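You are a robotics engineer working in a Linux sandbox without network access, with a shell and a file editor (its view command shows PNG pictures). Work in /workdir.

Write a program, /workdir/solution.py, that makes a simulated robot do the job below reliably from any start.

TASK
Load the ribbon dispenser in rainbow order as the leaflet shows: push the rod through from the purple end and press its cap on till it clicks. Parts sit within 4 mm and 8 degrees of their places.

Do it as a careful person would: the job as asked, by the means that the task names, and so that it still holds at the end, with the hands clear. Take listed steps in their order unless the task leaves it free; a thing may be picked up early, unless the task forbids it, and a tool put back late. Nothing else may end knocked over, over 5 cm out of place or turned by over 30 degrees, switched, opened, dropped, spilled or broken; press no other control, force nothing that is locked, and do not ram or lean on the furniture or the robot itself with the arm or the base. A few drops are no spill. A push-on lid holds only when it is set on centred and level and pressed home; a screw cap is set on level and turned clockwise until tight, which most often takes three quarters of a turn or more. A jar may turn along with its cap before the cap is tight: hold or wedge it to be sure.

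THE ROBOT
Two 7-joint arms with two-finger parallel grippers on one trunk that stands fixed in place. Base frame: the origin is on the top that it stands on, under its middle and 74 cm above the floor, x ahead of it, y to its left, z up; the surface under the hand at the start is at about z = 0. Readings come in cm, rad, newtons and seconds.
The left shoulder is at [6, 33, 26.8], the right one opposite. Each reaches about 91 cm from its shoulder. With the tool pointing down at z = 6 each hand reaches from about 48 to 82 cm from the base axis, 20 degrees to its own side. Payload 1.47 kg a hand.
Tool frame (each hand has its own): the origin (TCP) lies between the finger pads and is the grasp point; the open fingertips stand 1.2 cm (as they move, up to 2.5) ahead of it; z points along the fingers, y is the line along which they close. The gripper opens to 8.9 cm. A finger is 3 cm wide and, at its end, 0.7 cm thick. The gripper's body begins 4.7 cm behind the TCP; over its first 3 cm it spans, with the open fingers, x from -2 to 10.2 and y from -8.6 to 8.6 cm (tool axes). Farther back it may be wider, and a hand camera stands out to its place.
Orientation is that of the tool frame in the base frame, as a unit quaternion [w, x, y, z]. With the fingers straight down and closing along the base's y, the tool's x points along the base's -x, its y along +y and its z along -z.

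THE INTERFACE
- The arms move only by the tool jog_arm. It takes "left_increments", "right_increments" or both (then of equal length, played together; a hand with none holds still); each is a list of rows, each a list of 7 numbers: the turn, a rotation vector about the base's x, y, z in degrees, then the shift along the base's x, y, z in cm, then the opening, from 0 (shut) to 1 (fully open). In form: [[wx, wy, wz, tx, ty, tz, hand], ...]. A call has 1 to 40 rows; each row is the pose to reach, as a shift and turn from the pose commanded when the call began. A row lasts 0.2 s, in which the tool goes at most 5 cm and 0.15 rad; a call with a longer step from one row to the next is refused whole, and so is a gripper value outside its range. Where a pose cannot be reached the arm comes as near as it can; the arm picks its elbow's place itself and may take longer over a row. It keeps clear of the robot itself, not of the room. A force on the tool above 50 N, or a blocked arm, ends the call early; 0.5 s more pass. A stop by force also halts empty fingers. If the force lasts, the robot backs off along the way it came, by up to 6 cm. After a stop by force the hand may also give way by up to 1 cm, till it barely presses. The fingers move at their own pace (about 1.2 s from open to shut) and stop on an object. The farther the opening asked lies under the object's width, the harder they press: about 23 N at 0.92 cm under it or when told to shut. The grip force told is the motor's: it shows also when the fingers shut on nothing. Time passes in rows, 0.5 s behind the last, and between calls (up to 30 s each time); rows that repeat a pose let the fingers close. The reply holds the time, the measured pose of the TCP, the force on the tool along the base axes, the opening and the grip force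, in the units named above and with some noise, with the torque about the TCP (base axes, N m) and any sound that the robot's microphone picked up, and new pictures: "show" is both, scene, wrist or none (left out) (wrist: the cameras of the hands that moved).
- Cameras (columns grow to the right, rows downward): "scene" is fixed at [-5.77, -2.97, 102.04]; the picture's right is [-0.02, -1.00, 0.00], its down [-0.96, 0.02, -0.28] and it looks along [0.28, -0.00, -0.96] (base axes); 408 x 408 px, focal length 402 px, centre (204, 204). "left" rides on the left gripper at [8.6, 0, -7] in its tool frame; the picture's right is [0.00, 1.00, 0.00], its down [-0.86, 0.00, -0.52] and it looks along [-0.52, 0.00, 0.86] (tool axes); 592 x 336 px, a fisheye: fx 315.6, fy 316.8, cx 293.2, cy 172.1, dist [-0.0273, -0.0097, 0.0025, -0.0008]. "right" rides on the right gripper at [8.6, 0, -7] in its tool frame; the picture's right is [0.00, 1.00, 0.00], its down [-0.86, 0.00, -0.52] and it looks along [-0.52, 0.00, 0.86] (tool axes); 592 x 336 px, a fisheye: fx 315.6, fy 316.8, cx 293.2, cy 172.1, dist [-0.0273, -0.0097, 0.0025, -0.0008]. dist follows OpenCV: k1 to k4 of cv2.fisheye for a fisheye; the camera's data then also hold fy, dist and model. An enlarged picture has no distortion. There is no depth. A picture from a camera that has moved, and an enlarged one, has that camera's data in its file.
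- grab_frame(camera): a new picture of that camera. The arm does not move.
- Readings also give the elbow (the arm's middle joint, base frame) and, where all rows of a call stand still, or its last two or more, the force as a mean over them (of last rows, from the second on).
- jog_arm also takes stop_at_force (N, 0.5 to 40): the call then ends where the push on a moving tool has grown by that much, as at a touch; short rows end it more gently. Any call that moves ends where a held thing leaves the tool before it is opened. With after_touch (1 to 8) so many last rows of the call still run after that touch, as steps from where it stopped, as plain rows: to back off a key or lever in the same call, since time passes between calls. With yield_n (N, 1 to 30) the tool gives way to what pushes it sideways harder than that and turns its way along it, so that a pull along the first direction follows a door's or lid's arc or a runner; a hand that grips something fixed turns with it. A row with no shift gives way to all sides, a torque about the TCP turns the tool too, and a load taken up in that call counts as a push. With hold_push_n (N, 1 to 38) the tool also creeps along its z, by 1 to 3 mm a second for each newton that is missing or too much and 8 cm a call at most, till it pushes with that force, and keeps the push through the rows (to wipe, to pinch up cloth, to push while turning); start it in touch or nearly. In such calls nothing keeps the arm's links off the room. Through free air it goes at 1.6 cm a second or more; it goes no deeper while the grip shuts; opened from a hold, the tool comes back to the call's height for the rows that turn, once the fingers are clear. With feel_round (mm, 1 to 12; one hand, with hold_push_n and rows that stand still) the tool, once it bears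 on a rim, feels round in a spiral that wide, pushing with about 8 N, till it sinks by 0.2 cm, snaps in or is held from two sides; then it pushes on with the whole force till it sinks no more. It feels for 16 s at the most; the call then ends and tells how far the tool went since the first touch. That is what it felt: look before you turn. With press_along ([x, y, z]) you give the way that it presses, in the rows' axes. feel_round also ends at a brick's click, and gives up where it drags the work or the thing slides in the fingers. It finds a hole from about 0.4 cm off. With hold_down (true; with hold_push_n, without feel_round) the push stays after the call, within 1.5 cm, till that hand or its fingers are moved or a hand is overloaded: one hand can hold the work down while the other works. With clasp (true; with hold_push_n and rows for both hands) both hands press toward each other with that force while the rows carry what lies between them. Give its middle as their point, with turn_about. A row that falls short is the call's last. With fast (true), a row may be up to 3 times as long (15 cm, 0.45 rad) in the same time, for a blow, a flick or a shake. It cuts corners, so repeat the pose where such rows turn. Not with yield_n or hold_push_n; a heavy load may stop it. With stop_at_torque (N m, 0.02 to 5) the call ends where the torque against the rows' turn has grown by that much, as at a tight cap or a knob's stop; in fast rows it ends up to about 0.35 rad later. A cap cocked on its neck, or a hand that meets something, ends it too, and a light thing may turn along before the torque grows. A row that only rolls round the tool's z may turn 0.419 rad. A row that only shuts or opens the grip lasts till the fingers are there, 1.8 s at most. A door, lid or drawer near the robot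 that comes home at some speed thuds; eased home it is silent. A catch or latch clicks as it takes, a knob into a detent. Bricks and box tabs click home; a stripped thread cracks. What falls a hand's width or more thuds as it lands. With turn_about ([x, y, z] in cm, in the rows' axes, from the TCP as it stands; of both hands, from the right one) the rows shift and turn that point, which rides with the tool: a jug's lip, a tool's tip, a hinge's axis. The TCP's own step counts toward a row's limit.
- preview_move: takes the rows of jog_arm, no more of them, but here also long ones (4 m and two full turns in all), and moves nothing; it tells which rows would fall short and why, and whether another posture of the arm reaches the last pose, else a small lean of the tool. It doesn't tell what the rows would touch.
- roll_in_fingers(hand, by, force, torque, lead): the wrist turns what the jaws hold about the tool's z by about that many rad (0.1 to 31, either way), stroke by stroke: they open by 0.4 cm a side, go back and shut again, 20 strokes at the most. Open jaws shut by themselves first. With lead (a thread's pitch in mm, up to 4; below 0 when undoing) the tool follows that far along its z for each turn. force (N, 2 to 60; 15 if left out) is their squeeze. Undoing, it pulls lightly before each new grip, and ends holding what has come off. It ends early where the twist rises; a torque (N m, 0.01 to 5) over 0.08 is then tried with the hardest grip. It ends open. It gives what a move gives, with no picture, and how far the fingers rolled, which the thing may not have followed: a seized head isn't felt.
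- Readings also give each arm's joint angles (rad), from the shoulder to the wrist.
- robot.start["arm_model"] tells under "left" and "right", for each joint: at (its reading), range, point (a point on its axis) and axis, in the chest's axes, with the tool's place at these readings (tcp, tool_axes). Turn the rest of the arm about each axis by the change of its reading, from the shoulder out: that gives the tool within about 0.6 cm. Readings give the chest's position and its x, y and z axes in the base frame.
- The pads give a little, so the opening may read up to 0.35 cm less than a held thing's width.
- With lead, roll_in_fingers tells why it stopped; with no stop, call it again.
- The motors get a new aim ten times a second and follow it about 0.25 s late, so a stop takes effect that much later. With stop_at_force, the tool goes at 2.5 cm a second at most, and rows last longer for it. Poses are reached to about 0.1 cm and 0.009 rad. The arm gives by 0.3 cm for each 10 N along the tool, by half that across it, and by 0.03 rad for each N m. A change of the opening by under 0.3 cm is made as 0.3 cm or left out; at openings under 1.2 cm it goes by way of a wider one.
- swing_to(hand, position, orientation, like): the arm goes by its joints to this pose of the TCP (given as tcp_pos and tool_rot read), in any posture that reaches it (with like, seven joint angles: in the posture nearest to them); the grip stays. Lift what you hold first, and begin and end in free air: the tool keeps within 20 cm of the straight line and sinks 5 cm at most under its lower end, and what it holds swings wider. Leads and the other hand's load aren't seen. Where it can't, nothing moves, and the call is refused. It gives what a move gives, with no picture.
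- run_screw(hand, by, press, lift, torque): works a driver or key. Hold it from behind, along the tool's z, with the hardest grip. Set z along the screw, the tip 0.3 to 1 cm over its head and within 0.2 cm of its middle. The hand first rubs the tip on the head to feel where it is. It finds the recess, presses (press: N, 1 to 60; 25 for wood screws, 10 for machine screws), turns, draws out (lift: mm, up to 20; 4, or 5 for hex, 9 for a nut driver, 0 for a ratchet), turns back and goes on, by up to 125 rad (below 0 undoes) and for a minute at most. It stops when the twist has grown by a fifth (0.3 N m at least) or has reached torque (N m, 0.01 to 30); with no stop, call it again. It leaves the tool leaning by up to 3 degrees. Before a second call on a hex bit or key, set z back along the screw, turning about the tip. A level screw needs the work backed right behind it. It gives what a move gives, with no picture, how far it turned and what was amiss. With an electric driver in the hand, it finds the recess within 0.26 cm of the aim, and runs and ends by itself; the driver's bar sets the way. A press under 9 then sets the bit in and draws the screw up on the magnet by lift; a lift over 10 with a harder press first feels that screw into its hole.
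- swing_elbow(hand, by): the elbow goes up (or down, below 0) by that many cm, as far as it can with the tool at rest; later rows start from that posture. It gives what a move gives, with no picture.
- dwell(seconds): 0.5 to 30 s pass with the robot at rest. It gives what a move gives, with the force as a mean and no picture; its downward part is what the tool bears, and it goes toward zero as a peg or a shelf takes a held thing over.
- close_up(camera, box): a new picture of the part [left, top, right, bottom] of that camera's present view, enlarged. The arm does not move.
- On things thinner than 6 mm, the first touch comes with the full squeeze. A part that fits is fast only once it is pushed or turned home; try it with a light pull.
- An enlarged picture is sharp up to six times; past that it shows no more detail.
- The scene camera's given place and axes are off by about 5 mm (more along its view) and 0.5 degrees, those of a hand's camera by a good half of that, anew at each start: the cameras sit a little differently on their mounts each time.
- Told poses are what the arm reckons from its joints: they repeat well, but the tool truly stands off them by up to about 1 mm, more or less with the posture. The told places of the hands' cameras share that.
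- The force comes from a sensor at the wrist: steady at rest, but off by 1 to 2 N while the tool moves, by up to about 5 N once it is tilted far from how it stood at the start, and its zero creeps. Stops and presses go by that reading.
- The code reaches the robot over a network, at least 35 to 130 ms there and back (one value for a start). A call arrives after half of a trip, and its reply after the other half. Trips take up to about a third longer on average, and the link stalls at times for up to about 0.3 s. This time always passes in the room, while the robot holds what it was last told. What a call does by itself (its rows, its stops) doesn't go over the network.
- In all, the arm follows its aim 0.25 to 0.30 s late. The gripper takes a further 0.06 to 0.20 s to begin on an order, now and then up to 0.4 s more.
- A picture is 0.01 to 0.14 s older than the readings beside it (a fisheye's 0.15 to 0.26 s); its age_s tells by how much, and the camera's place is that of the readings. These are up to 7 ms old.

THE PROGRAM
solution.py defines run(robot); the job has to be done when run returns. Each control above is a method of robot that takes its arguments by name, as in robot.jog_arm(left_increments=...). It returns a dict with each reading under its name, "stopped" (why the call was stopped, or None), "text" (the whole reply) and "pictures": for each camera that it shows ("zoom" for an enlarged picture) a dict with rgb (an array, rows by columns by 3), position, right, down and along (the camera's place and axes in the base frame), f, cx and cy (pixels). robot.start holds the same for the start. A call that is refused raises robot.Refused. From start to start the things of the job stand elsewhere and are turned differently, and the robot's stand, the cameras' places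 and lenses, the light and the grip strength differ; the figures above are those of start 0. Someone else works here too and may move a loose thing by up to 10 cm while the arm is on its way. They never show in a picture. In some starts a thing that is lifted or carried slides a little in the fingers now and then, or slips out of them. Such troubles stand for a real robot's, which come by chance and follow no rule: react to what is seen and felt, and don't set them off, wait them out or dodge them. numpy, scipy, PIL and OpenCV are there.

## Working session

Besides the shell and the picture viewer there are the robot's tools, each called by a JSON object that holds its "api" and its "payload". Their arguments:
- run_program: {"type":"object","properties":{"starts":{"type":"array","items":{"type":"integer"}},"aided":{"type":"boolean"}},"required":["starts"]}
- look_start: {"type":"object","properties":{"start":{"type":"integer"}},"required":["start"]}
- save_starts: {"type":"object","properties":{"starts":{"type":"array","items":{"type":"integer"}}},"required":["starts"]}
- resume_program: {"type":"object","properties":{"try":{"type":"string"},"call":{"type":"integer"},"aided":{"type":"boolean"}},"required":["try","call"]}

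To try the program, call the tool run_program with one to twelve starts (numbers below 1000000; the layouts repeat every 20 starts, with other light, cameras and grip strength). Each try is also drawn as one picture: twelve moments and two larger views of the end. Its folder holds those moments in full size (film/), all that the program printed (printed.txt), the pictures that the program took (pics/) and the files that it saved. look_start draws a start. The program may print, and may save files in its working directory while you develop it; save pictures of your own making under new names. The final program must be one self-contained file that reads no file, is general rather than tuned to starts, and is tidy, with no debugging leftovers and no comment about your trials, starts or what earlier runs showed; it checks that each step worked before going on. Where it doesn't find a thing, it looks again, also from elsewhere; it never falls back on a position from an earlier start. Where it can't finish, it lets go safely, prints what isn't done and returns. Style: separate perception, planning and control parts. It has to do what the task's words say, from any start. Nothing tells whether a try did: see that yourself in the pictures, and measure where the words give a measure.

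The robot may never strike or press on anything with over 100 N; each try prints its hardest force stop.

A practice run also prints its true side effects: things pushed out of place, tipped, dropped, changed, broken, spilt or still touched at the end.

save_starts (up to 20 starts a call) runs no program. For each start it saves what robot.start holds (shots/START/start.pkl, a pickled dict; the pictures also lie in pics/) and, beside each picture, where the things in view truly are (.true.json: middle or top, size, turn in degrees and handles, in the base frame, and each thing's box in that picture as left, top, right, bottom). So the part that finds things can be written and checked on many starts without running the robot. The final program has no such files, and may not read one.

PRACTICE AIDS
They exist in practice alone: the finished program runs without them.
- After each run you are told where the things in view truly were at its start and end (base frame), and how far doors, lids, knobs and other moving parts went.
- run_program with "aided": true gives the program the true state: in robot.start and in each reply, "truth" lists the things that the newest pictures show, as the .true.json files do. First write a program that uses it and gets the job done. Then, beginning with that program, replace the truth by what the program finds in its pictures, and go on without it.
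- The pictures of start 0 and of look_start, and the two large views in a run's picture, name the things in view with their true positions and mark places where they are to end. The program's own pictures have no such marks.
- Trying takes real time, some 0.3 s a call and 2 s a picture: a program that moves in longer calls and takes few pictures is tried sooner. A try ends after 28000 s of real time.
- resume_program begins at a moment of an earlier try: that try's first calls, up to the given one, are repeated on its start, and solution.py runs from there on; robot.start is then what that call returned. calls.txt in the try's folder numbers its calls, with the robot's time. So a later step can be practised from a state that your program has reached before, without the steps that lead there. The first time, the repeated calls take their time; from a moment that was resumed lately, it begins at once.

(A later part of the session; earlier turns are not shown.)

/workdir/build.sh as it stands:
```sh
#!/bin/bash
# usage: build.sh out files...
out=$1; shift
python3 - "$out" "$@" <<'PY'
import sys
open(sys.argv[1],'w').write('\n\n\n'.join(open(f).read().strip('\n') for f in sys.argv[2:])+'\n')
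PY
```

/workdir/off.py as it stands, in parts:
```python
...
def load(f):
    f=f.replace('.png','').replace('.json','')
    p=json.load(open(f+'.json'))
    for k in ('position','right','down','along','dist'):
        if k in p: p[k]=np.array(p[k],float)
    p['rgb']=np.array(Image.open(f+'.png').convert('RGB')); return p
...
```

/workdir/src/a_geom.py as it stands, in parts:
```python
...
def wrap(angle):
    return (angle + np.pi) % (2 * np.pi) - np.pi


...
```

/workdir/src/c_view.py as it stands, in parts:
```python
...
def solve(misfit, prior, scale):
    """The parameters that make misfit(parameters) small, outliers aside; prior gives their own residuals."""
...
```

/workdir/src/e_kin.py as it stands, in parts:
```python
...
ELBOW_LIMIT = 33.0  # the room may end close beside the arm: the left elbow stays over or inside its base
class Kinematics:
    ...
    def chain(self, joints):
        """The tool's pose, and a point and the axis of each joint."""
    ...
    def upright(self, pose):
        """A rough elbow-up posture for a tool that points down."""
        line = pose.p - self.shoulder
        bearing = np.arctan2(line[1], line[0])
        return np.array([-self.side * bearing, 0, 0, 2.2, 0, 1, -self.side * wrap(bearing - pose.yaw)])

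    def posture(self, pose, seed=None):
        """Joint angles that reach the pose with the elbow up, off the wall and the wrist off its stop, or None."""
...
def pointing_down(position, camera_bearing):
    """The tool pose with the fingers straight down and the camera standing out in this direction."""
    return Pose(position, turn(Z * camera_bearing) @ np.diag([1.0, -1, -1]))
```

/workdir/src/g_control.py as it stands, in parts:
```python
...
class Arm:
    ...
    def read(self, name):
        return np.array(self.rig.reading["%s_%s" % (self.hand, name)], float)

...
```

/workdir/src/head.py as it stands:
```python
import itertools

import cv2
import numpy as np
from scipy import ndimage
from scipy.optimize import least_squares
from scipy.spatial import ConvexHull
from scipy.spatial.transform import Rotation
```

```bash
cd /workdir; for f in src/c_view.py src/e_kin.py src/g_control.py; do echo "=== $f"; cat $f; done; ls src; cat src/t_survey.py 2>/dev/null || cat t_survey.py
```

```text
=== src/c_view.py
# ---------------------------------------------------------------- perception: pictures and edge fitting

# Middle of the hue (degrees), its half width, and the least saturation.
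PAINTS = {"red": (0, 13, 0.45), "orange": (23.5, 6.5, 0.62), "yellow": (49, 8, 0.55), "green": (125, 35, 0.28),
          "blue": (219, 20, 0.36), "purple": (308, 34, 0.24), "wood": (34, 7, 0.36)}


class View:
    """One picture with its camera. Pixel centres lie at whole numbers."""

    def __init__(self, picture, mount):
        self.rgb = picture["rgb"].astype(np.float32)
        axes = np.column_stack([picture["right"], picture["down"], picture["along"]])
        self.told = Pose(picture["position"], Rotation.from_matrix(axes).as_matrix())
        self.mount = mount
        self.focal = np.array([picture["f"], picture.get("fy", picture["f"])], float)
        self.centre = np.array([picture["cx"], picture["cy"]], float) - 0.5
        self.bend = picture["dist"] if picture.get("model") == "fisheye" else None
        self.size = np.array(self.rgb.shape[1::-1])
        self.smooth = cv2.GaussianBlur(self.rgb, (0, 0), 0.7)
        self.hsv = cv2.cvtColor(self.smooth / 255, cv2.COLOR_RGB2HSV)
        self.paints = {}

    @property
    def pose(self):
        return self.told.nudged(self.mount.error)

    def bent(self, angle):
        return angle * np.polyval([*self.bend[::-1], 1], angle ** 2)

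    def project(self, points, pose=None):
        local = (pose or self.pose).inverse(points)
        if self.bend is None:
            return self.centre + self.focal * local[..., :2] / np.maximum(local[..., 2:], 1e-3)
        side = np.linalg.norm(local[..., :2], axis=-1, keepdims=True) + 1e-9
        angle = np.minimum(np.arctan2(side, local[..., 2:]), 1.45)
        return self.centre + self.focal * local[..., :2] / side * self.bent(angle)

    def rays(self, pixels):
        flat = (np.asarray(pixels, float) - self.centre) / self.focal
        if self.bend is not None:
            bent = np.linalg.norm(flat, axis=-1, keepdims=True) + 1e-9
            angles = np.linspace(0, 1.45, 200)
            flat = flat / bent * np.tan(np.interp(bent, self.bent(angles), angles))
        return unit(np.concatenate([flat, np.ones_like(flat[..., :1])], axis=-1)) @ self.pose.R.T

    def on_level(self, pixels, height):
        eye, rays = self.pose.p, self.rays(pixels)
        return eye + rays * (height - eye[2]) / np.minimum(rays[..., 2:], -1e-3)

    def holds(self, pixels, margin=0):
        return np.all((pixels >= margin) & (pixels <= self.size - 1 - margin), axis=-1)

    def pixels_per_cm(self, point):
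        return self.focal[0] / np.linalg.norm(point - self.pose.p)

    def paint(self, colour):
        """How surely each pixel has this colour, from 0 to 1."""
        if colour not in self.paints:
            middle, width, least = PAINTS[colour]
            hue, saturation, value = np.moveaxis(self.hsv, 2, 0)
            off = np.abs((hue - middle + 180) % 360 - 180)
            self.paints[colour] = (np.clip((width - off) / (0.4 * width) + 0.5, 0, 1)
                                   * np.clip((saturation - least) / 0.12 + 0.5, 0, 1)
                                   * np.clip(value / 0.03 - 1, 0, 1)).astype(np.float32)
        return self.paints[colour]


class Mount:
    """How a camera sits off its told place: a shift (cm) and a turn (rad) in its own axes."""

    def __init__(self, shift, angle):
        self.error = np.zeros(6)
        self.spread = np.array([shift] * 3 + [angle] * 3)


def sample(image, pixels):
    flat = pixels.reshape(-1, pixels.shape[-2], 2).astype(np.float32)
    values = cv2.remap(image, flat, None, cv2.INTER_LINEAR, borderMode=cv2.BORDER_REPLICATE)
    return values.reshape(pixels.shape[:-1] + image.shape[2:])


class Edges:
    """The edge points of a shape that one view should show, and where the picture has them."""

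    def __init__(self, view, shape, pose, others, reach, painted_only):
        self.view, eye = view, view.pose.p
        to_eye = pose.inverse(eye) - shape.points
        faces_a, faces_b = (np.sum(n * to_eye, axis=1) > 0 for n in (shape.normal_a, shape.normal_b))
        pixels = view.project(pose(shape.points))
        index = np.flatnonzero(((faces_a != faces_b) | (shape.sharp & faces_a)) & view.holds(pixels, 3))
        bodies, lines = [(shape, pose), *others], pose(shape.points[index]) - eye
        index = index[cast(bodies, eye, unit(lines))[0] > np.linalg.norm(lines, axis=1) - 0.05]
        pixels = pixels[index]
        along = unit(view.project(pose(shape.points[index] + 0.01 * shape.tangents[index])) - pixels + 1e-9)
        across = along[:, ::-1] * [1, -1]
        before, behind = (cast(bodies, eye, view.rays(pixels + side * across))[1] for side in (-1.5, 1.5))
        own = {s.colour for s in shape.solids if s.colour in PAINTS}
        painted = (before != behind) & np.array([a in own or b in own for a, b in zip(before, behind)], bool)
        keep = (painted | (not painted_only)) & (before != "finger") & (behind != "finger")
        self.index, self.points, self.painted = index[keep], shape.points[index[keep]], painted[keep]
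        self.across, self.found, self.weight = across[keep], pixels[keep], np.zeros(keep.sum())
        if keep.any():
            self.search(along[keep], before[keep], behind[keep], own, int(np.ceil(reach)))

    def search(self, along, before, behind, own, reach):
        steps = np.arange(-reach - 3, reach + 4)
        line = self.found[:, None] + steps[:, None] * self.across[:, None]
        rgb = np.mean([sample(self.view.smooth, line + k * along[:, None]) for k in (-1.5, 0, 1.5)], axis=0)
        rise = np.linalg.norm(rgb[:, 2:] - rgb[:, :-2], axis=2)
        merit = np.where(self.painted[:, None], 0, rise[:, 2:-2] / (rise[:, 2:-2] + 12))
        for colour in own:
            sign = self.painted * ((behind == colour).astype(float) - (before == colour))
            paint = sample(self.view.paint(colour), line)
            step = sign[:, None] * (paint[:, 6:] + paint[:, 5:-1] - paint[:, 1:-5] - paint[:, :-6]) / 2
            merit += np.clip(step - 0.15, 0, 1) * rise[:, 2:-2] / (rise[:, 2:-2] + 6)
        merit *= (rise[:, 2:-2] >= rise[:, 1:-3]) & (rise[:, 2:-2] >= rise[:, 3:-1]) & (rise[:, 2:-2] > 3)
        best = np.argmax(merit * np.exp(-0.7 * (steps[3:-3] / reach) ** 2), axis=1)
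        rows = np.arange(len(best))
        low, peak, high = (rise[rows, best + k] for k in (1, 2, 3))
        offset = steps[3:-3][best] + np.clip(0.5 * (high - low) / np.maximum(2 * peak - low - high, 1e-6), -1, 1)
        self.found = self.found + offset[:, None] * self.across
        self.weight = np.minimum(2 * merit[rows, best], 1)

    def misfit(self, pose, camera=None):
        """In pixels, across each edge."""
        return np.sum((self.view.project(pose(self.points), camera) - self.found) * self.across, axis=1)


def solve(misfit, prior, scale):
    """The parameters that make misfit(parameters) small, outliers aside; prior gives their own residuals."""
    x, size = np.zeros(len(prior.spread)), 1e-4
    for _ in range(4):
        residual, weight = misfit(x)
        weight = weight / (1 + (residual / scale) ** 2) ** 2 / max(scale, 1.5) ** 2
        slope = np.array([(misfit(x + size * step)[0] - residual) / size for step in np.eye(len(x))])
        stiffness = prior.spread ** -2.0
        x -= np.linalg.solve((slope * weight) @ slope.T + np.diag(stiffness),
                             (slope * weight) @ residual + stiffness * (x - prior.mean))
    return x
=== src/e_kin.py
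# ---------------------------------------------------------------- planning: postures

ELBOW_LIMIT = 33.0  # the room may end close beside the arm: the left elbow stays over or inside its base


class Kinematics:
    def __init__(self, start, hand):
        model, chest = start["arm_model"][hand], np.array(start["chest position"])
        self.side = 1 if hand == "left" else -1
        self.at, self.limits = np.array(model["at"]), np.array(model["range"])
        self.points, self.axes = np.array(model["point"]) + chest, unit(np.array(model["axis"]))
        self.tool = Pose(model["tcp"] + chest, Rotation.from_matrix(np.transpose(model["tool_axes"])).as_matrix())
        self.shoulder = self.points[0]

    def chain(self, joints):
        """The tool's pose, and a point and the axis of each joint."""
        link, points, axes = Pose(), [], []
        for point, axis, angle in zip(self.points, self.axes, joints - self.at):
            points.append(link(point))
            axes.append(link.R @ axis)
            rotation = turn(axis * angle)
            link = link * Pose(point - rotation @ point, rotation)
        return link * self.tool, np.array(points), np.array(axes)

    def upright(self, pose):
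        """A rough elbow-up posture for a tool that points down."""
        line = pose.p - self.shoulder
        bearing = np.arctan2(line[1], line[0])
        return np.array([-self.side * bearing, 0, 0, 2.2, 0, 1, -self.side * wrap(bearing - pose.yaw)])

    def posture(self, pose, seed=None):
        """Joint angles that reach the pose with the elbow up, off the wall and the wrist off its stop, or None."""
        joints = self.upright(pose) if seed is None else np.array(seed, float)
        for _ in range(40):
            tool, points, axes = self.chain(joints)
            error = np.r_[(pose.p - tool.p) / 30, cv2.Rodrigues(pose.R @ tool.R.T)[0].ravel()]
            slope = np.r_[np.cross(axes, tool.p - points).T / 30, axes.T]
            outward = np.r_[np.cross(axes[:3], points[3] - points[:3])[:, 1], 0, 0, 0, 0]
            wishes = [(np.eye(7)[2], -joints[2], 0.004),
                      (outward, ELBOW_LIMIT - points[3, 1], 0.003 * (points[3, 1] > ELBOW_LIMIT)),
                      (np.eye(7)[6], np.clip(joints[6], -2.5, 2.5) - joints[6], 0.006 * (abs(joints[6]) > 2.5))]
            slope = np.vstack([slope] + [row * weight for row, _, weight in wishes])
            wanted = np.r_[error, [value * weight for _, value, weight in wishes]]
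            step = np.linalg.solve(slope.T @ slope + 1e-5 * np.eye(7), slope.T @ wanted)
            joints += step * min(1, 0.3 / np.abs(step).max())
            if np.abs(step).max() < 3e-3:
                break
        inside = np.all((joints > self.limits[:, 0] + 0.12) & (joints < self.limits[:, 1] - 0.12))
        good = np.abs(error).max() < 3e-3 and inside and joints[3] > 0.75 and points[3, 1] < ELBOW_LIMIT + 2.5
        return joints if good else None


def pointing_down(position, camera_bearing):
    """The tool pose with the fingers straight down and the camera standing out in this direction."""
    return Pose(position, turn(Z * camera_bearing) @ np.diag([1.0, -1, -1]))
=== src/g_control.py
# ---------------------------------------------------------------- control: arms and cameras

class Trouble(Exception):
    """A step did not go as it should."""


class Rig:
    """The robot, its newest readings, and what it has heard."""

    def __init__(self, robot):
        self.robot, self.reading = robot, robot.start
        self.left, self.right = self.arms = [Arm(self, hand) for hand in ("left", "right")]
        self.scene = Camera(self, "scene", Mount(0.6, 0.009))

    def move(self, control, **arguments):
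        try:
            self.reading = getattr(self.robot, control)(**arguments)
        except self.robot.Refused as refusal:
            raise Trouble("%s was refused: %s" % (control, refusal)) from refusal
        return self.reading

    def other(self, arm):
        return self.right if arm is self.left else self.left


class Camera:
    def __init__(self, rig, name, mount, arm=None):
        self.rig, self.name, self.mount, self.arm = rig, name, mount, arm
        self.whole = View(rig.robot.start["pictures"][name], mount)

    def told(self):
        return self.arm.pose * HAND_CAMERA if self.arm else self.whole.told

    def picture(self):
        return View(self.rig.robot.grab_frame(camera=self.name)["pictures"][self.name], self.mount)

    def close_up(self, points):
        """An enlarged picture that takes in these points as far as the camera sees them, or None."""
        pixels = self.whole.project(points, self.told().nudged(self.mount.error))
        low, high = np.maximum(pixels.min(axis=0), 0), np.minimum(pixels.max(axis=0), self.whole.size)
        if np.any(high - low < 4):
            return None
        half = np.minimum(max((high - low).max(), 60), self.whole.size) / 2
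        middle = np.clip((low + high) / 2, half, self.whole.size - half)
        reply = self.rig.robot.close_up(camera=self.name, box=[int(v) for v in (*(middle - half), *(middle + half))])
        return View(reply["pictures"]["zoom"], self.mount)


class Arm:
    def __init__(self, rig, hand):
        self.rig, self.hand = rig, hand
        self.kinematics = Kinematics(rig.robot.start, hand)
        self.side = self.kinematics.side
        self.aim, self.opening = self.pose, FULL_GAP
        self.camera = Camera(rig, hand, Mount(0.3, 0.006), self)

    def read(self, name):
        return np.array(self.rig.reading["%s_%s" % (self.hand, name)], float)

    @property
    def pose(self):
        return Pose(self.read("tcp_pos"), Rotation.from_quat(np.roll(self.read("tool_rot"), -1)).as_matrix())

    @property
    def gap(self):
        return float(self.read("finger_gap"))

    @property
    def joints(self):
        return self.read("joint angles")

    def arrived(self, goal, reply):
        self.aim = self.pose if reply["stopped"] else goal
        return reply["stopped"]

    def jog(self, *goals, step=3.0, **options):
        """Straight lines through these poses, then a moment's rest. Returns why it was stopped, or None."""
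        rows, last = [], self.aim
        for goal in goals:
            distance, angle = last.apart(goal)
            count, spin = int(max(distance / step, angle / 0.1)) + 1, turn_vector(goal.R @ last.R.T)
            for share in np.arange(1, count + 1) / count:
                rows.append([*np.degrees(turn_vector(turn(spin * share) @ last.R @ self.aim.R.T)),
                             *(last.p + (goal.p - last.p) * share - self.aim.p), self.opening / FULL_GAP])
            last = goal
        rows = np.array(rows + rows[-1:]).tolist()
        return self.arrived(last, self.rig.move("jog_arm", **{self.hand + "_increments": rows}, **options))

    def fingers(self, opening):
        self.opening = float(np.clip(opening, 0, FULL_GAP))
        rows = [[0, 0, 0, 0, 0, 0, self.opening / FULL_GAP]] * 3
        return self.arrived(self.aim, self.rig.move("jog_arm", **{self.hand + "_increments": rows}))

    def swing(self, goal, joints):
        orientation = np.roll(Rotation.from_matrix(goal.R).as_quat(), 1)
        return self.arrived(goal, self.rig.move("swing_to", hand=self.hand, position=goal.p.tolist(),
                                                orientation=orientation.tolist(), like=joints.tolist()))
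a_geom.py
b_models.py
c_view.py
e_kin.py
g_control.py
head.py
def run(robot):
    np.set_printoptions(precision=2,suppress=True,linewidth=200)
    rig=Rig(robot)
    truth={t['name']:t for t in robot.start['truth']}
    def go(arm,pose):
        q=arm.kinematics.posture(pose)
        if q is None: print('no posture',pose); return False
        st=arm.swing(pose,q)
        if st or np.abs(q-arm.joints).max()>0.1 or arm.read('elbow')[1]>35.5: print(arm.hand,pose,st,q,arm.joints,arm.read('elbow'))
        return True
    park={a:pointing_down([36,35,26] if a.side>0 else [36,-38,28],a.side*np.pi/2) for a in rig.arms}
    for arm in sorted(rig.arms,key=lambda a:a.side*a.pose.p[1]): go(arm,park[arm])
    rig.scene.picture()
    for arm in rig.arms:
        for y in (28,8):
            go(arm,pointing_down([34,arm.side*y,25],arm.side*np.pi/2)); arm.jog(arm.aim)
            arm.camera.picture()
        robot.close_up(camera=arm.hand,box=[125,0,461,336])
        for t in robot.grab_frame(camera=arm.hand).get('truth',[]): truth[t['name']]=t
        go(arm,park[arm])
    C=np.array(truth['dispenser cradle']['centre'])
    if C[0]<20: return
    for arm in rig.arms:
        if arm.side*C[1]<-13: continue
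        for k in range(3):
            b=arm.side*(np.pi/2-k*np.pi/2)
            if go(arm,pointing_down([C[0]+3*np.cos(b),C[1]+3*np.sin(b),17],b)):
                arm.jog(arm.aim); robot.close_up(camera=arm.hand,box=[125,0,461,336])
        go(arm,park[arm])
    print(rig.reading['time'],rig.reading['text'][-200:])
```

```bash
cd /workdir; cat > k1.py <<'E'
import pickle,sys
exec(''.join(open('src/'+f).read()+'\n' for f in ('head.py','a_geom.py','b_models.py','c_view.py','e_kin.py')))
np.set_printoptions(precision=2,suppress=True,linewidth=200)
s=pickle.load(open('shots/0/start.pkl','rb'))
for hand in ('left','right'):
    K=Kinematics(s,hand); print(K.limits.T, K.points)
    for p in [(25,20,15),(30,10,15),(22,18,4),(22,-18,4),(36,35,26),(40,0,5),(15,0,5)]:
        for b in (K.side*np.pi/2,0):
            pose=pointing_down(p,b)
            q=K.posture(pose)
            print(hand,p,round(b,1),q, None if q is None else K.chain(q)[1][3])
E
python3 k1.py; cat off.py; cat mont.py
```

```text
[[-3.05 -2.02 -3.05 -0.05 -3.05 -1.66 -3.05]
 [ 3.05  2.06  3.05  3.16  3.05  3.11  3.05]] [[ 5.99 32.99 26.82]
 [ 5.99 32.99 26.82]
 [ 7.25 31.8  56.07]
 [10.72 27.87 55.76]
 [33.94  1.63 53.37]
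 [33.94  1.63 53.37]
 [38.97 -4.08 43.68]]
left (25, 20, 15) 1.6 None None
left (25, 20, 15) 0 None None
left (30, 10, 15) 1.6 None None
left (30, 10, 15) 0 None None
left (22, 18, 4) 1.6 None None
left (22, 18, 4) 0 None None
left (22, -18, 4) 1.6 [ 1.5   0.5  -0.24  1.97  0.18  0.69  2.71] [ 8.58 14.72 50.18]
left (22, -18, 4) 0 [ 1.27  0.48 -0.    1.98 -0.    0.68  1.27] [11.45 15.61 50.36]
left (36, 35, 26) 1.6 [-0.07 -0.61  0.    2.49 -0.    1.26  1.5 ] [-6.49 32.15 53.83]
left (36, 35, 26) 0 [-0.07 -0.61 -0.    2.49 -0.    1.26 -0.07] [-6.48 32.15 53.84]
left (40, 0, 5) 1.6 [ 0.77  0.3  -0.    2.23 -0.    0.61  2.34] [15.84 23.43 53.23]
left (40, 0, 5) 0 [ 0.77  0.3  -0.    2.23 -0.    0.61  0.77] [15.85 23.43 53.23]
left (15, 0, 5) 1.6 [ 1.24 -0.05  0.07  2.71  0.01  0.49  2.87] [ 6.87 29.34 56.35]
left (15, 0, 5) 0 [ 1.3  -0.05  0.    2.71 -0.    0.49  1.3 ] [ 6.98 29.37 56.35]
[[-3.05 -2.02 -3.05 -0.05 -3.05 -1.66 -3.05]
 [ 3.05  2.06  3.05  3.16  3.05  3.11  3.05]] [[  5.99 -33.01  26.82]
 [  5.99 -33.01  26.82]
 [ -4.03 -18.03  49.92]
 [  0.28 -19.32  52.63]
 [ 31.52 -34.37  58.14]
 [ 31.52 -34.37  58.14]
 [ 38.09 -38.19  48.44]]
right (25, 20, 15) -1.6 [ 1.37  0.39 -0.17  1.77  0.08  0.99  2.75] [  9.98 -17.6   51.98]
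right (25, 20, 15) 0 [ 1.23  0.38  0.    1.77 -0.    0.99  1.23] [ 11.34 -18.09  52.02]
right (30, 10, 15) -1.6 [ 1.1   0.17 -0.04  2.08  0.01  0.9   2.63] [ 10.71 -24.2   54.86]
right (30, 10, 15) 0 [ 1.06  0.17  0.    2.08 -0.    0.9   1.06] [ 10.87 -24.28  54.86]
right (22, 18, 4) -1.6 [ 1.5   0.5  -0.24  1.97  0.18  0.69  2.71] [  8.59 -14.72  50.17]
right (22, 18, 4) 0 [ 1.27  0.48  0.    1.98 -0.    0.68  1.27] [ 11.45 -15.61  50.35]
right (22, -18, 4) -1.6 None None
right (22, -18, 4) 0 None None
right (36, 35, 26) -1.6 None None
right (36, 35, 26) 0 None None
right (40, 0, 5) -1.6 [ 0.77  0.3   0.    2.23 -0.    0.61  2.34] [ 15.86 -23.44  53.22]
right (40, 0, 5) 0 [ 0.77  0.3   0.    2.23 -0.    0.61  0.77] [ 15.86 -23.43  53.22]
right (15, 0, 5) -1.6 [ 1.24 -0.05  0.07  2.71  0.01  0.49  2.87] [  6.89 -29.34  56.35]
right (15, 0, 5) 0 [ 1.3  -0.05  0.    2.71 -0.    0.49  1.3 ] [  6.99 -29.36  56.35]
import json,glob,numpy as np,cv2
from PIL import Image
np.set_printoptions(precision=3,suppress=True,linewidth=200)
def load(f):
    f=f.replace('.png','').replace('.json','')
    p=json.load(open(f+'.json'))
    for k in ('position','right','down','along','dist'):
        if k in p: p[k]=np.array(p[k],float)
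    p['rgb']=np.array(Image.open(f+'.png').convert('RGB')); return p
def ray(p,u,v):
    d=p['along']+p['right']*(u-p['cx'])/p['f']+p['down']*(v-p['cy'])/p['f']; return d/np.linalg.norm(d)
def bp(p,u,v,z):
    d=ray(p,u,v); return p['position']+d*(z-p['position'][2])/d[2]
def tri(*obs):
    A=np.zeros((3,3));b=np.zeros(3)
    for p,u,v in obs:
        d=ray(p,u,v);M=np.eye(3)-np.outer(d,d);A+=M;b+=M@p['position']
    return np.linalg.solve(A,b)
import sys
from PIL import Image, ImageDraw
out=sys.argv[1]; cols=int(sys.argv[2]); size=int(sys.argv[3]); fs=sys.argv[4:]
ims=[Image.open(f).convert('RGB') for f in fs]
hs=[int(im.height*size/im.width) for im in ims]
H=max(hs); rows=(len(ims)+cols-1)//cols
W=Image.new('RGB',(cols*size,rows*H))
for i,(im,h) in enumerate(zip(ims,hs)):
    im=im.resize((size,h),Image.LANCZOS); ImageDraw.Draw(im).text((4,4),fs[i].split('/')[-1],fill=(255,255,0))
    W.paste(im,((i%cols)*size,(i//cols)*H))
W.save(out)
```

View /workdir/start0/pics/000_scene.png

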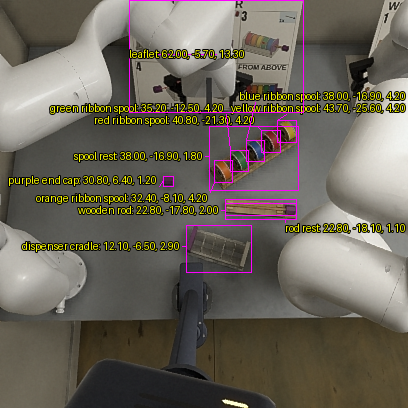

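```bash
cd /workdir; cat > k2.py <<'E'
import pickle,sys
exec(''.join(open('src/'+f).read()+'\n' for f in ('head.py','a_geom.py','b_models.py','c_view.py','e_kin.py')))
np.set_printoptions(precision=2,suppress=True,linewidth=200)
s=pickle.load(open('shots/0/start.pkl','rb'))
K=Kinematics(s,'left')
def ik(pose,q):
    q=q.copy()
    for _ in range(50):
        tool,points,axes=K.chain(q)
        e=np.r_[(pose.p - tool.p) / 30, cv2.Rodrigues(pose.R @ tool.R.T)[0].ravel()]
        J=np.r_[np.cross(axes, tool.p - points).T / 30, axes.T]
        J=np.r_[J,[np.eye(7)[idx]]]; e=np.r_[e,0]
        st=np.linalg.solve(J.T@J+1e-6*np.eye(7),J.T@e); q+=st*min(1,0.3/np.abs(st).max())
    return q,np.abs(e).max(),points[3]
for p in [(25,20,15),(30,10,15),(22,18,4)]:
    pose=pointing_down(p,np.pi/2); print(p)
    q=K.upright(pose); idx=2
    q0,e,el=ik(pose,q)
    for sg in (1,-1):
        q=q0.copy()
        for k in range(8):
            q[2]=sg*k*0.25; q,e,el=ik(pose,q); print(q,round(e,4),el)
E
python3 k2.py
```

```text
(25, 20, 15)
[ 0.6  -0.83  0.    2.93 -0.    1.03  2.17] 0.0 [-8.85 43.13 50.55]
[ 0.36 -0.85  0.25  2.93  0.21  1.05  1.99] 0.0 [-11.83  38.35  50.05]
[ 0.11 -0.92  0.5   2.91  0.44  1.12  1.8 ] 0.0 [-14.59  32.81  48.32]
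[-0.17 -1.07  0.75  2.89  0.68  1.27  1.59] 0.0 [-17.02  25.5   44.16]
[-0.72 -1.73  1.    2.81  1.07  1.9   1.15] 0.0004 [-13.71  10.69  25.99]
[-0.75 -1.73  1.25  2.81  1.18  1.88  1.01] 0.1963 [-8.01  9.31 15.44]
[-0.75 -1.73  1.5   2.78  1.31  1.81  0.73] 0.4049 [-9.22 10.68 14.28]
[-0.71 -6.06  1.75  2.41  2.16  5.76  0.22] 0.4376 [11.08 30.8  56.07]
[ 0.6  -0.83  0.    2.93 -0.    1.03  2.17] 0.0 [-8.85 43.13 50.55]
[ 0.84 -0.85 -0.25  2.93 -0.21  1.05  2.35] 0.0 [-5.48 47.65 50.05]
[ 1.09 -0.92 -0.5   2.91 -0.44  1.12  2.54] 0.0 [-1.32 52.23 48.32]
[ 1.37 -1.07 -0.75  2.89 -0.68  1.27  2.75] 0.0 [ 4.61 57.14 44.17]
[ 1.88 -1.67 -1.    2.81 -1.05  1.84  3.16] 0.0002 [20.06 59.18 25.26]
[ 1.9  -1.67 -1.25  2.81 -1.17  1.81  3.3 ] 0.1907 [22.24 55.91 16.98]
[ 1.91 -1.67 -1.5   2.78 -1.32  1.75  3.61] 0.4579 [20.57 56.49 15.81]
[ 2.01 -6.23 -1.75  2.35 -2.55  5.87  4.5 ] 0.5347 [ 9.06 26.4  55.69]
(30, 10, 15)
[ 0.76 -0.36  0.    2.64 -0.    0.86  2.33] 0.0 [ 2.08 36.73 56.09]
[ 0.51 -0.37  0.25  2.64  0.12  0.87  2.24] 0.0 [ 0.23 34.74 55.97]
[ 0.26 -0.41  0.5   2.63  0.25  0.89  2.14] 0.0 [-1.79 32.46 55.55]
[ 0.   -0.48  0.75  2.62  0.41  0.93  2.01] 0.0 [-4.27 29.43 54.53]
[-0.28 -0.66  1.    2.6   0.64  1.04  1.82] 0.0 [-7.86 24.46 51.75]
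[-0.67 -1.26  1.25  2.53  1.14  1.49  1.42] 0.0718 [-10.95  16.65  45.05]
[-0.49 -0.66  1.5   2.51  1.54  0.78  1.  ] 0.5577 [-0.8  24.09 54.4 ]
[-0.99  0.92  1.75  2.53 -1.12  1.12  3.34] 0.269 [26.66 51.36 37.84]
[ 0.76 -0.36  0.    2.64 -0.    0.86  2.33] 0.0 [ 2.08 36.73 56.09]
[ 1.01 -0.37 -0.25  2.64 -0.12  0.87  2.43] 0.0 [ 3.99 38.67 55.97]
[ 1.27 -0.41 -0.5   2.63 -0.25  0.89  2.53] 0.0 [ 6.19 40.79 55.55]
[ 1.53 -0.48 -0.75  2.62 -0.41  0.93  2.66] 0.0 [ 9.1  43.4  54.54]
[ 1.8  -0.66 -1.    2.6  -0.64  1.04  2.85] 0.0 [13.92 47.19 51.75]
[ 2.19 -1.26 -1.25  2.53 -1.14  1.49  3.25] 0.0717 [21.58 50.62 45.05]
[ 2.02 -0.66 -1.5   2.51 -1.54  0.78  3.67] 0.5544 [14.59 40.15 54.41]
[ 2.52  0.92 -1.75  2.53  1.12  1.12  1.33] 0.27 [-11.46  11.53  37.83]
(22, 18, 4)
[ 0.75 -0.47  0.    3.12  0.    0.49  2.32] 0.0 [-0.24 38.82 55.34]
[ 0.59 -0.47  0.25  3.12  0.24  0.5   2.17] 0.0 [-2.09 36.87 55.21]
[ 0.43 -0.5   0.5   3.11  0.47  0.53  2.03] 0.0 [-4.12 34.8  54.76]
[ 0.25 -0.55  0.75  3.09  0.69  0.59  1.88] 0.0 [-6.57 32.46 53.8 ]
[ 0.06 -0.66  1.    3.06  0.92  0.7   1.73] 0.0 [-9.93 29.5  51.73]
[-0.14 -0.91  1.25  3.03  1.17  0.95  1.57] 0.0 [-15.3   25.04  46.04]
[-0.31 -1.75  1.5   2.99  1.53  1.76  1.41] 0.0 [-19.89  19.13  21.93]
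[-0.24 -2.64  1.75  3.02  1.95  2.6   1.55] 0.0 [-5.72 24.75  0.72]
[ 0.75 -0.47  0.    3.12  0.    0.49  2.32] 0.0 [-0.24 38.82 55.34]
[ 0.91 -0.47 -0.25  3.12 -0.24  0.5   2.47] 0.0 [ 1.59 40.8  55.21]
[ 1.08 -0.5  -0.5   3.11 -0.47  0.53  2.62] 0.0 [ 3.52 42.96 54.76]
[ 1.26 -0.55 -0.75  3.09 -0.69  0.59  2.76] 0.0 [ 5.69 45.56 53.8 ]
[ 1.45 -0.66 -1.    3.06 -0.92  0.7   2.91] 0.0 [ 8.43 49.1  51.73]
[ 1.64 -0.91 -1.25  3.03 -1.17  0.95  3.08] 0.0 [12.52 54.75 46.06]
[ 1.82 -1.75 -1.5   2.99 -1.53  1.76  3.24] 0.0 [18.13 59.75 22.04]
[ 1.75 -2.64 -1.75  3.02 -1.95  2.6   3.09] 0.0 [13.47 45.25  0.75]/workdir/k2.py:13: RuntimeWarning: divide by zero encountered in scalar divide
  st=np.linalg.solve(J.T@J+1e-6*np.eye(7),J.T@e); q+=st*min(1,0.3/np.abs(st).max())
```

```bash
cd /workdir; python3 - <<'E'
s=open('src/e_kin.py').read()
a=s.index('    def upright'); b=s.index('def pointing_down')
s=s[:a]+'''    def reach(self, pose, joints):
        """The joints, the third one aside, adjusted till the tool has this pose; and the elbow's place."""
        joints, free = joints.copy(), np.arange(7) != 2
        for _ in range(15):
            tool, points, axes = self.chain(joints)
            error = np.r_[(pose.p - tool.p) / 30, cv2.Rodrigues(pose.R @ tool.R.T)[0].ravel()]
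            if np.abs(error).max() < 2e-3:
                return joints, points[3]
            slope = np.r_[np.cross(axes, tool.p - points).T / 30, axes.T][:, free]
            step = np.linalg.solve(slope.T @ slope + 1e-4 * np.eye(6), slope.T @ error)
            joints[free] += step * min(1, 0.5 / np.abs(step).max())
        return None, None

    def posture(self, pose):
        """Joint angles that reach the pose with the elbow up and off the wall, or None."""
        line = pose.p - self.shoulder
        bearing = np.arctan2(line[1], line[0])
        upright = np.array([-self.side * bearing, 0, 0, 2.2, 0, 1, -self.side * wrap(bearing - pose.yaw)])
        upright = self.reach(pose, upright)[0]
        for swivel in (0, 0.25, -0.25, 0.5, -0.5, 0.75) if upright is not None else ():
            joints, elbow = self.reach(pose, upright + swivel * np.eye(7)[2])
            if (joints is not None and elbow[1] < ELBOW_LIMIT and joints[3] > 0.75 and abs(joints[6]) < WRIST_LIMIT
                    and np.all((joints > self.limits[:, 0] + 0.12) & (joints < self.limits[:, 1] - 0.12))):
                return joints
        return None


'''+s[b:]
s=s.replace('''ELBOW_LIMIT = 33.0  # the room may end close beside the arm: the left elbow stays over or inside its base''','''ELBOW_LIMIT = 35.0  # the room may end close beside the arm: the left elbow stays about over its base
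WRIST_LIMIT = 2.75''')
open('src/e_kin.py','w').write(s)
E
time python3 k1.py | grep -E '^(left|right)'; ./build.sh solution.py src/head.py src/a_geom.py src/b_models.py src/c_view.py src/e_kin.py src/g_control.py t_survey.py
```

```text
left (25, 20, 15) 1.6 [ 0.11 -0.92  0.5   2.91  0.44  1.12  1.8 ] [-14.6   32.81  48.32]
left (25, 20, 15) 0 [ 0.11 -0.92  0.5   2.91  0.44  1.12  0.23] [-14.59  32.8   48.32]
left (30, 10, 15) 1.6 [ 0.51 -0.37  0.25  2.64  0.12  0.87  2.24] [ 0.24 34.74 55.97]
left (30, 10, 15) 0 [ 0.51 -0.37  0.25  2.64  0.12  0.87  0.67] [ 0.24 34.73 55.97]
left (22, 18, 4) 1.6 None None
left (22, 18, 4) 0 None None
left (22, -18, 4) 1.6 [ 1.5   0.5  -0.25  1.98  0.19  0.69  2.71] [ 8.51 14.71 50.18]
left (22, -18, 4) 0 [ 1.27  0.48  0.    1.98 -0.    0.68  1.27] [11.45 15.61 50.36]
left (36, 35, 26) 1.6 [-0.07 -0.61  0.    2.49 -0.    1.26  1.5 ] [-6.48 32.15 53.84]
left (36, 35, 26) 0 [-0.07 -0.61  0.    2.49 -0.    1.26 -0.07] [-6.48 32.15 53.84]
left (40, 0, 5) 1.6 [ 0.77  0.3   0.    2.23 -0.    0.61  2.34] [15.85 23.42 53.23]
left (40, 0, 5) 0 [ 0.77  0.3   0.    2.23 -0.    0.61  0.77] [15.85 23.42 53.23]
left (15, 0, 5) 1.6 None None
left (15, 0, 5) 0 [ 1.3  -0.05  0.    2.71  0.    0.49  1.3 ] [ 6.98 29.37 56.35]
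right (25, 20, 15) -1.6 [ 1.45  0.39 -0.25  1.77  0.11  0.99  2.72] [  9.28 -17.35  51.92]
right (25, 20, 15) 0 [ 1.23  0.38  0.    1.77 -0.    0.99  1.23] [ 11.32 -18.15  52.06]
right (30, 10, 15) -1.6 [ 1.06  0.16  0.    2.08 -0.    0.9   2.63] [ 10.86 -24.29  54.86]
right (30, 10, 15) 0 [ 1.06  0.17  0.    2.08 -0.    0.9   1.06] [ 10.86 -24.28  54.86]
right (22, 18, 4) -1.6 [ 1.5   0.5  -0.25  1.97  0.19  0.69  2.71] [  8.51 -14.71  50.16]
right (22, 18, 4) 0 [ 1.27  0.48  0.    1.98 -0.    0.68  1.27] [ 11.45 -15.61  50.35]
right (22, -18, 4) -1.6 None None
right (22, -18, 4) 0 None None
right (36, 35, 26) -1.6 None None
right (36, 35, 26) 0 None None
right (40, 0, 5) -1.6 [ 0.77  0.3   0.    2.23 -0.    0.61  2.34] [ 15.86 -23.43  53.22]
right (40, 0, 5) 0 [ 0.77  0.3   0.    2.23 -0.    0.61  0.77] [ 15.86 -23.43  53.22]
right (15, 0, 5) -1.6 None None
right (15, 0, 5) 0 [ 1.3  -0.05  0.    2.71 -0.    0.49  1.3 ] [  6.99 -29.36  56.35]
real	0m2.364s
user	0m1.911s
sys	0m0.173s
```

{"api": "run_program", "payload": {"starts": [0,1,2], "aided": true}}

```text
start 0: the program ran to its end; ended at 24 s after 21 calls; force stops 0; side effects: none; picture: runs/005_start0/film.png
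truly, at the start (base frame, cm): dispenser cradle middle [12.1, -6.5, 2.9], turned 72.0 degrees; red ribbon spool middle [40.8, -21.3, 4.2], turned 33.0 degrees; orange ribbon spool middle [32.4, -8.1, 4.2], turned 33.0 degrees; yellow ribbon spool middle [43.7, -25.6, 4.2], turned 33.0 degrees; green ribbon spool middle [35.2, -12.5, 4.2], turned 33.0 degrees; blue ribbon spool middle [38.0, -16.9, 4.2], turned 33.0 degrees; wooden rod middle [22.8, -17.8, 2.0], turned 84.0 degrees; purple end cap middle [30.8, 6.4, 1.2], turned 89.0 degrees; leaflet middle [62.0, -5.7, 13.3], turned -92.0 degrees; spool rest middle [38.0, -16.9, 1.8], turned -57.0 degrees; letter a block middle [43.5, -48.8, 1.4], turned -87.0 degrees; rod rest middle [22.8, -18.1, 1.1], turned -96.0 degrees; thumb nut middle [29.0, -48.5, 0.6], turned 0.0 degrees; letter o block middle [43.9, -54.0, 1.4], turned -94.0 degrees; letter k block middle [43.5, -59.2, 1.4], turned -90.0 degrees; stamp mount middle [33.5, -67.0, 2.0], turned -90.0 degrees
truly, at the end (base frame, cm): dispenser cradle middle [12.1, -6.5, 2.9], turned 72.0 degrees; red ribbon spool middle [40.8, -21.3, 4.2], turned 33.0 degrees; orange ribbon spool middle [32.4, -8.1, 4.2], turned 33.0 degrees; yellow ribbon spool middle [43.7, -25.6, 4.2], turned 33.0 degrees; green ribbon spool middle [35.2, -12.5, 4.2], turned 33.0 degrees; blue ribbon spool middle [38.0, -16.9, 4.2], turned 33.0 degrees; wooden rod middle [22.8, -17.8, 2.0], turned 84.0 degrees; purple end cap middle [30.8, 6.4, 1.2], turned 89.0 degrees; letter a block middle [43.5, -48.8, 1.4], turned -87.0 degrees; thumb nut middle [29.0, -48.5, 0.6], turned 0.0 degrees; letter o block middle [43.9, -54.0, 1.4], turned -94.0 degrees; spool rest middle [38.0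, -16.9, 1.8], turned -57.0 degrees; letter k block middle [43.5, -59.2, 1.4], turned -90.0 degrees; rod rest middle [22.8, -18.1, 1.1], turned -96.0 degrees; stamp mount middle [33.5, -67.0, 2.0], turned -90.0 degrees; metal frame middle [23.7, -67.0, 1.4], turned -90.0 degrees

start 1: the program ran to its end; ended at 57 s after 41 calls; force stops 0; side effects: none; picture: runs/005_start1/film.png
truly, at the start (base frame, cm): dispenser cradle middle [34.5, -12.4, 2.9], turned -1.0 degrees; red ribbon spool middle [27.8, 12.2, 4.2], turned 1.0 degrees; orange ribbon spool middle [27.6, 27.8, 4.2], turned 1.0 degrees; yellow ribbon spool middle [27.8, 7.0, 4.2], turned 1.0 degrees; green ribbon spool middle [27.7, 22.6, 4.2], turned 1.0 degrees; blue ribbon spool middle [27.7, 17.4, 4.2], turned 1.0 degrees; wooden rod middle [13.3, 4.7, 2.0], turned 66.0 degrees; purple end cap middle [20.9, 17.4, 1.2], turned 97.0 degrees; leaflet middle [48.4, 20.4, 13.3], turned -99.0 degrees; spool rest middle [27.7, 17.4, 1.8], turned -89.0 degrees; letter a block middle [38.5, -33.8, 1.4], turned -87.0 degrees; thumb nut middle [24.0, -33.5, 0.6], turned 0.0 degrees; letter o block middle [38.9, -39.0, 1.4], turned -94.0 degrees; rod rest middle [13.2, 4.4, 1.1], turned -114.0 degrees; letter k block middle [38.5, -44.2, 1.4], turned -90.0 degrees
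truly, at the end (base frame, cm): dispenser cradle middle [34.5, -12.4, 2.9], turned -1.0 degrees; red ribbon spool middle [27.8, 12.2, 4.2], turned 1.0 degrees; orange ribbon spool middle [27.6, 27.8, 4.2], turned 1.0 degrees; yellow ribbon spool middle [27.8, 7.0, 4.2], turned 1.0 degrees; green ribbon spool middle [27.7, 22.6, 4.2], turned 1.0 degrees; blue ribbon spool middle [27.7, 17.4, 4.2], turned 1.0 degrees; wooden rod middle [13.3, 4.7, 2.0], turned 66.0 degrees; purple end cap middle [20.9, 17.4, 1.2], turned 97.0 degrees; leaflet middle [48.4, 20.4, 13.3], turned -99.0 degrees; letter o block middle [38.9, -39.0, 1.4], turned -94.0 degrees; letter a block middle [38.5, -33.8, 1.4], turned -87.0 degrees; letter k block middle [38.5, -44.2, 1.4], turned -90.0 degrees; thumb nut middle [24.0, -33.5, 0.6], turned 0.0 degrees; leaflet middle [55.9, -52.0, 13.3], turned -90.0 degrees; stamp mount middle [28.5, -52.0, 2.0], turned -90.0 degrees; spool rest middle [27.7, 17.4, 1.8], turned -89.0 degrees
57.1 t_joint angles: [-0.183, -0.6, 0.012, 2.429, 0.009, 1.312, 1.395]
right_elbow: [-6.0, -30.7, 53.89]
chest position: [0.02, -0.01, 26.81]
chest axes: [[1.0, 0.0, 0.0], [0.0, 1.0, 0.0], [0.0, 0.0, 1.0]]

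start 2: the program ran to its end; ended at 38 s after 31 calls; force stops 0; side effects: none; picture: runs/005_start2/film.png
truly, at the start (base frame, cm): dispenser cradle middle [34.2, 16.4, 2.9], turned -94.0 degrees; red ribbon spool middle [45.0, 10.6, 4.2], turned -4.0 degrees; orange ribbon spool middle [45.9, 26.2, 4.2], turned -4.0 degrees; yellow ribbon spool middle [44.6, 5.4, 4.2], turned -4.0 degrees; green ribbon spool middle [45.6, 21.0, 4.2], turned -4.0 degrees; blue ribbon spool middle [45.3, 15.8, 4.2], turned -4.0 degrees; wooden rod middle [16.8, 14.9, 2.0], turned 88.0 degrees; purple end cap middle [35.8, 29.8, 1.2], turned 71.0 degrees; leaflet middle [62.7, 10.6, 13.3], turned -90.0 degrees; spool rest middle [45.3, 15.8, 1.8], turned -94.0 degrees; rod rest middle [16.8, 14.5, 1.1], turned -92.0 degrees; letter a block middle [43.5, -28.8, 1.4], turned -87.0 degrees
truly, at the end (base frame, cm): dispenser cradle middle [34.2, 16.4, 2.9], turned -94.0 degrees; red ribbon spool middle [45.0, 10.6, 4.2], turned -4.0 degrees; orange ribbon spool middle [45.9, 26.2, 4.2], turned -4.0 degrees; yellow ribbon spool middle [44.6, 5.4, 4.2], turned -4.0 degrees; green ribbon spool middle [45.6, 21.0, 4.2], turned -4.0 degrees; blue ribbon spool middle [45.3, 15.8, 4.2], turned -4.0 degrees; wooden rod middle [16.8, 14.9, 2.0], turned 88.0 degrees; purple end cap middle [35.8, 29.8, 1.2], turned 71.0 degrees; letter k block middle [43.5, -39.2, 1.4], turned -90.0 degrees; letter o block middle [43.9, -34.0, 1.4], turned -94.0 degrees; stamp mount middle [33.5, -47.0, 2.0], turned -90.0 degrees; letter a block middle [43.5, -28.8, 1.4], turned -87.0 degrees; thumb nut middle [29.0, -28.5, 0.6], turned 0.0 degrees; metal frame middle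 [23.7, -47.0, 1.4], turned -90.0 degrees; frame rest middle [23.7, -47.0, 0.6], turned -90.0 degrees; leaflet middle [60.9, -47.0, 13.3], turned -90.0 degrees
37.7 t_joint angles: [-0.178, -0.606, 0.009, 2.435, 0.007, 1.311, 1.4]
right_elbow: [-6.21, -30.79, 53.9]
chest position: [-0.0, 0.01, 26.79]
chest axes: [[1.0, 0.0, 0.0], [0.0, 1.0, 0.0], [0.0, 0.0, 1.0]]
```

```bash
cd /workdir; cat runs/005_start1/printed.txt; cat runs/005_start1/calls.txt | cut -c1-150; ls runs/005_start1/pics; python3 mont.py v/m.png 3 592 $(ls runs/005_start1/pics/*.png | head -12)
```

```text
57.1 t_joint angles: [-0.183, -0.6, 0.012, 2.429, 0.009, 1.312, 1.395]
right_elbow: [-6.0, -30.7, 53.89]
chest position: [0.02, -0.01, 26.81]
chest axes: [[1.0, 0.0, 0.0], [0.0, 1.0, 0.0], [0.0, 0.0, 1.0]]
1 5.2 s swing_to
2 10.6 s swing_to
3 10.7 s grab_frame
4 11.9 s swing_to
5 12.9 s jog_arm
6 13.1 s grab_frame
7 15.4 s swing_to
8 17.3 s jog_arm
9 17.4 s grab_frame
10 17.6 s close_up
11 17.7 s grab_frame
12 20.1 s swing_to
13 21.4 s swing_to
14 22.5 s jog_arm
15 22.6 s grab_frame
16 24.3 s swing_to
17 25.3 s jog_arm
18 25.5 s grab_frame
19 25.6 s close_up
20 25.8 s grab_frame
21 27.7 s swing_to
22 30.5 s swing_to
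23 32.3 s jog_arm
24 32.4 s close_up
25 35.1 s swing_to
26 36.1 s jog_arm
27 36.3 s close_up
28 38.8 s swing_to
29 39.9 s jog_arm
30 40.0 s close_up
31 43.2 s swing_to
32 45.0 s swing_to
33 46.0 s jog_arm
34 46.2 s close_up
35 48.7 s swing_to
36 49.8 s jog_arm
37 49.9 s close_up
38 52.4 s swing_to
39 53.6 s jog_arm
40 53.7 s close_up
41 57.1 s swing_to
000_left.json
000_left.png
000_right.json
000_right.png
000_scene.json
000_scene.png
005_scene.json
005_scene.png
008_left.json
008_left.png
012_left.json
012_left.png
013_zoom.json
013_zoom.png
014_left.json
014_left.png
019_right.json
019_right.png
022_right.json
022_right.png
023_zoom.json
023_zoom.png
024_right.json
024_right.png
029_zoom.json
029_zoom.png
033_zoom.json
033_zoom.png
036_zoom.json
036_zoom.png
041_zoom.json
041_zoom.png
045_zoom.json
045_zoom.png
048_zoom.json
048_zoom.png
```

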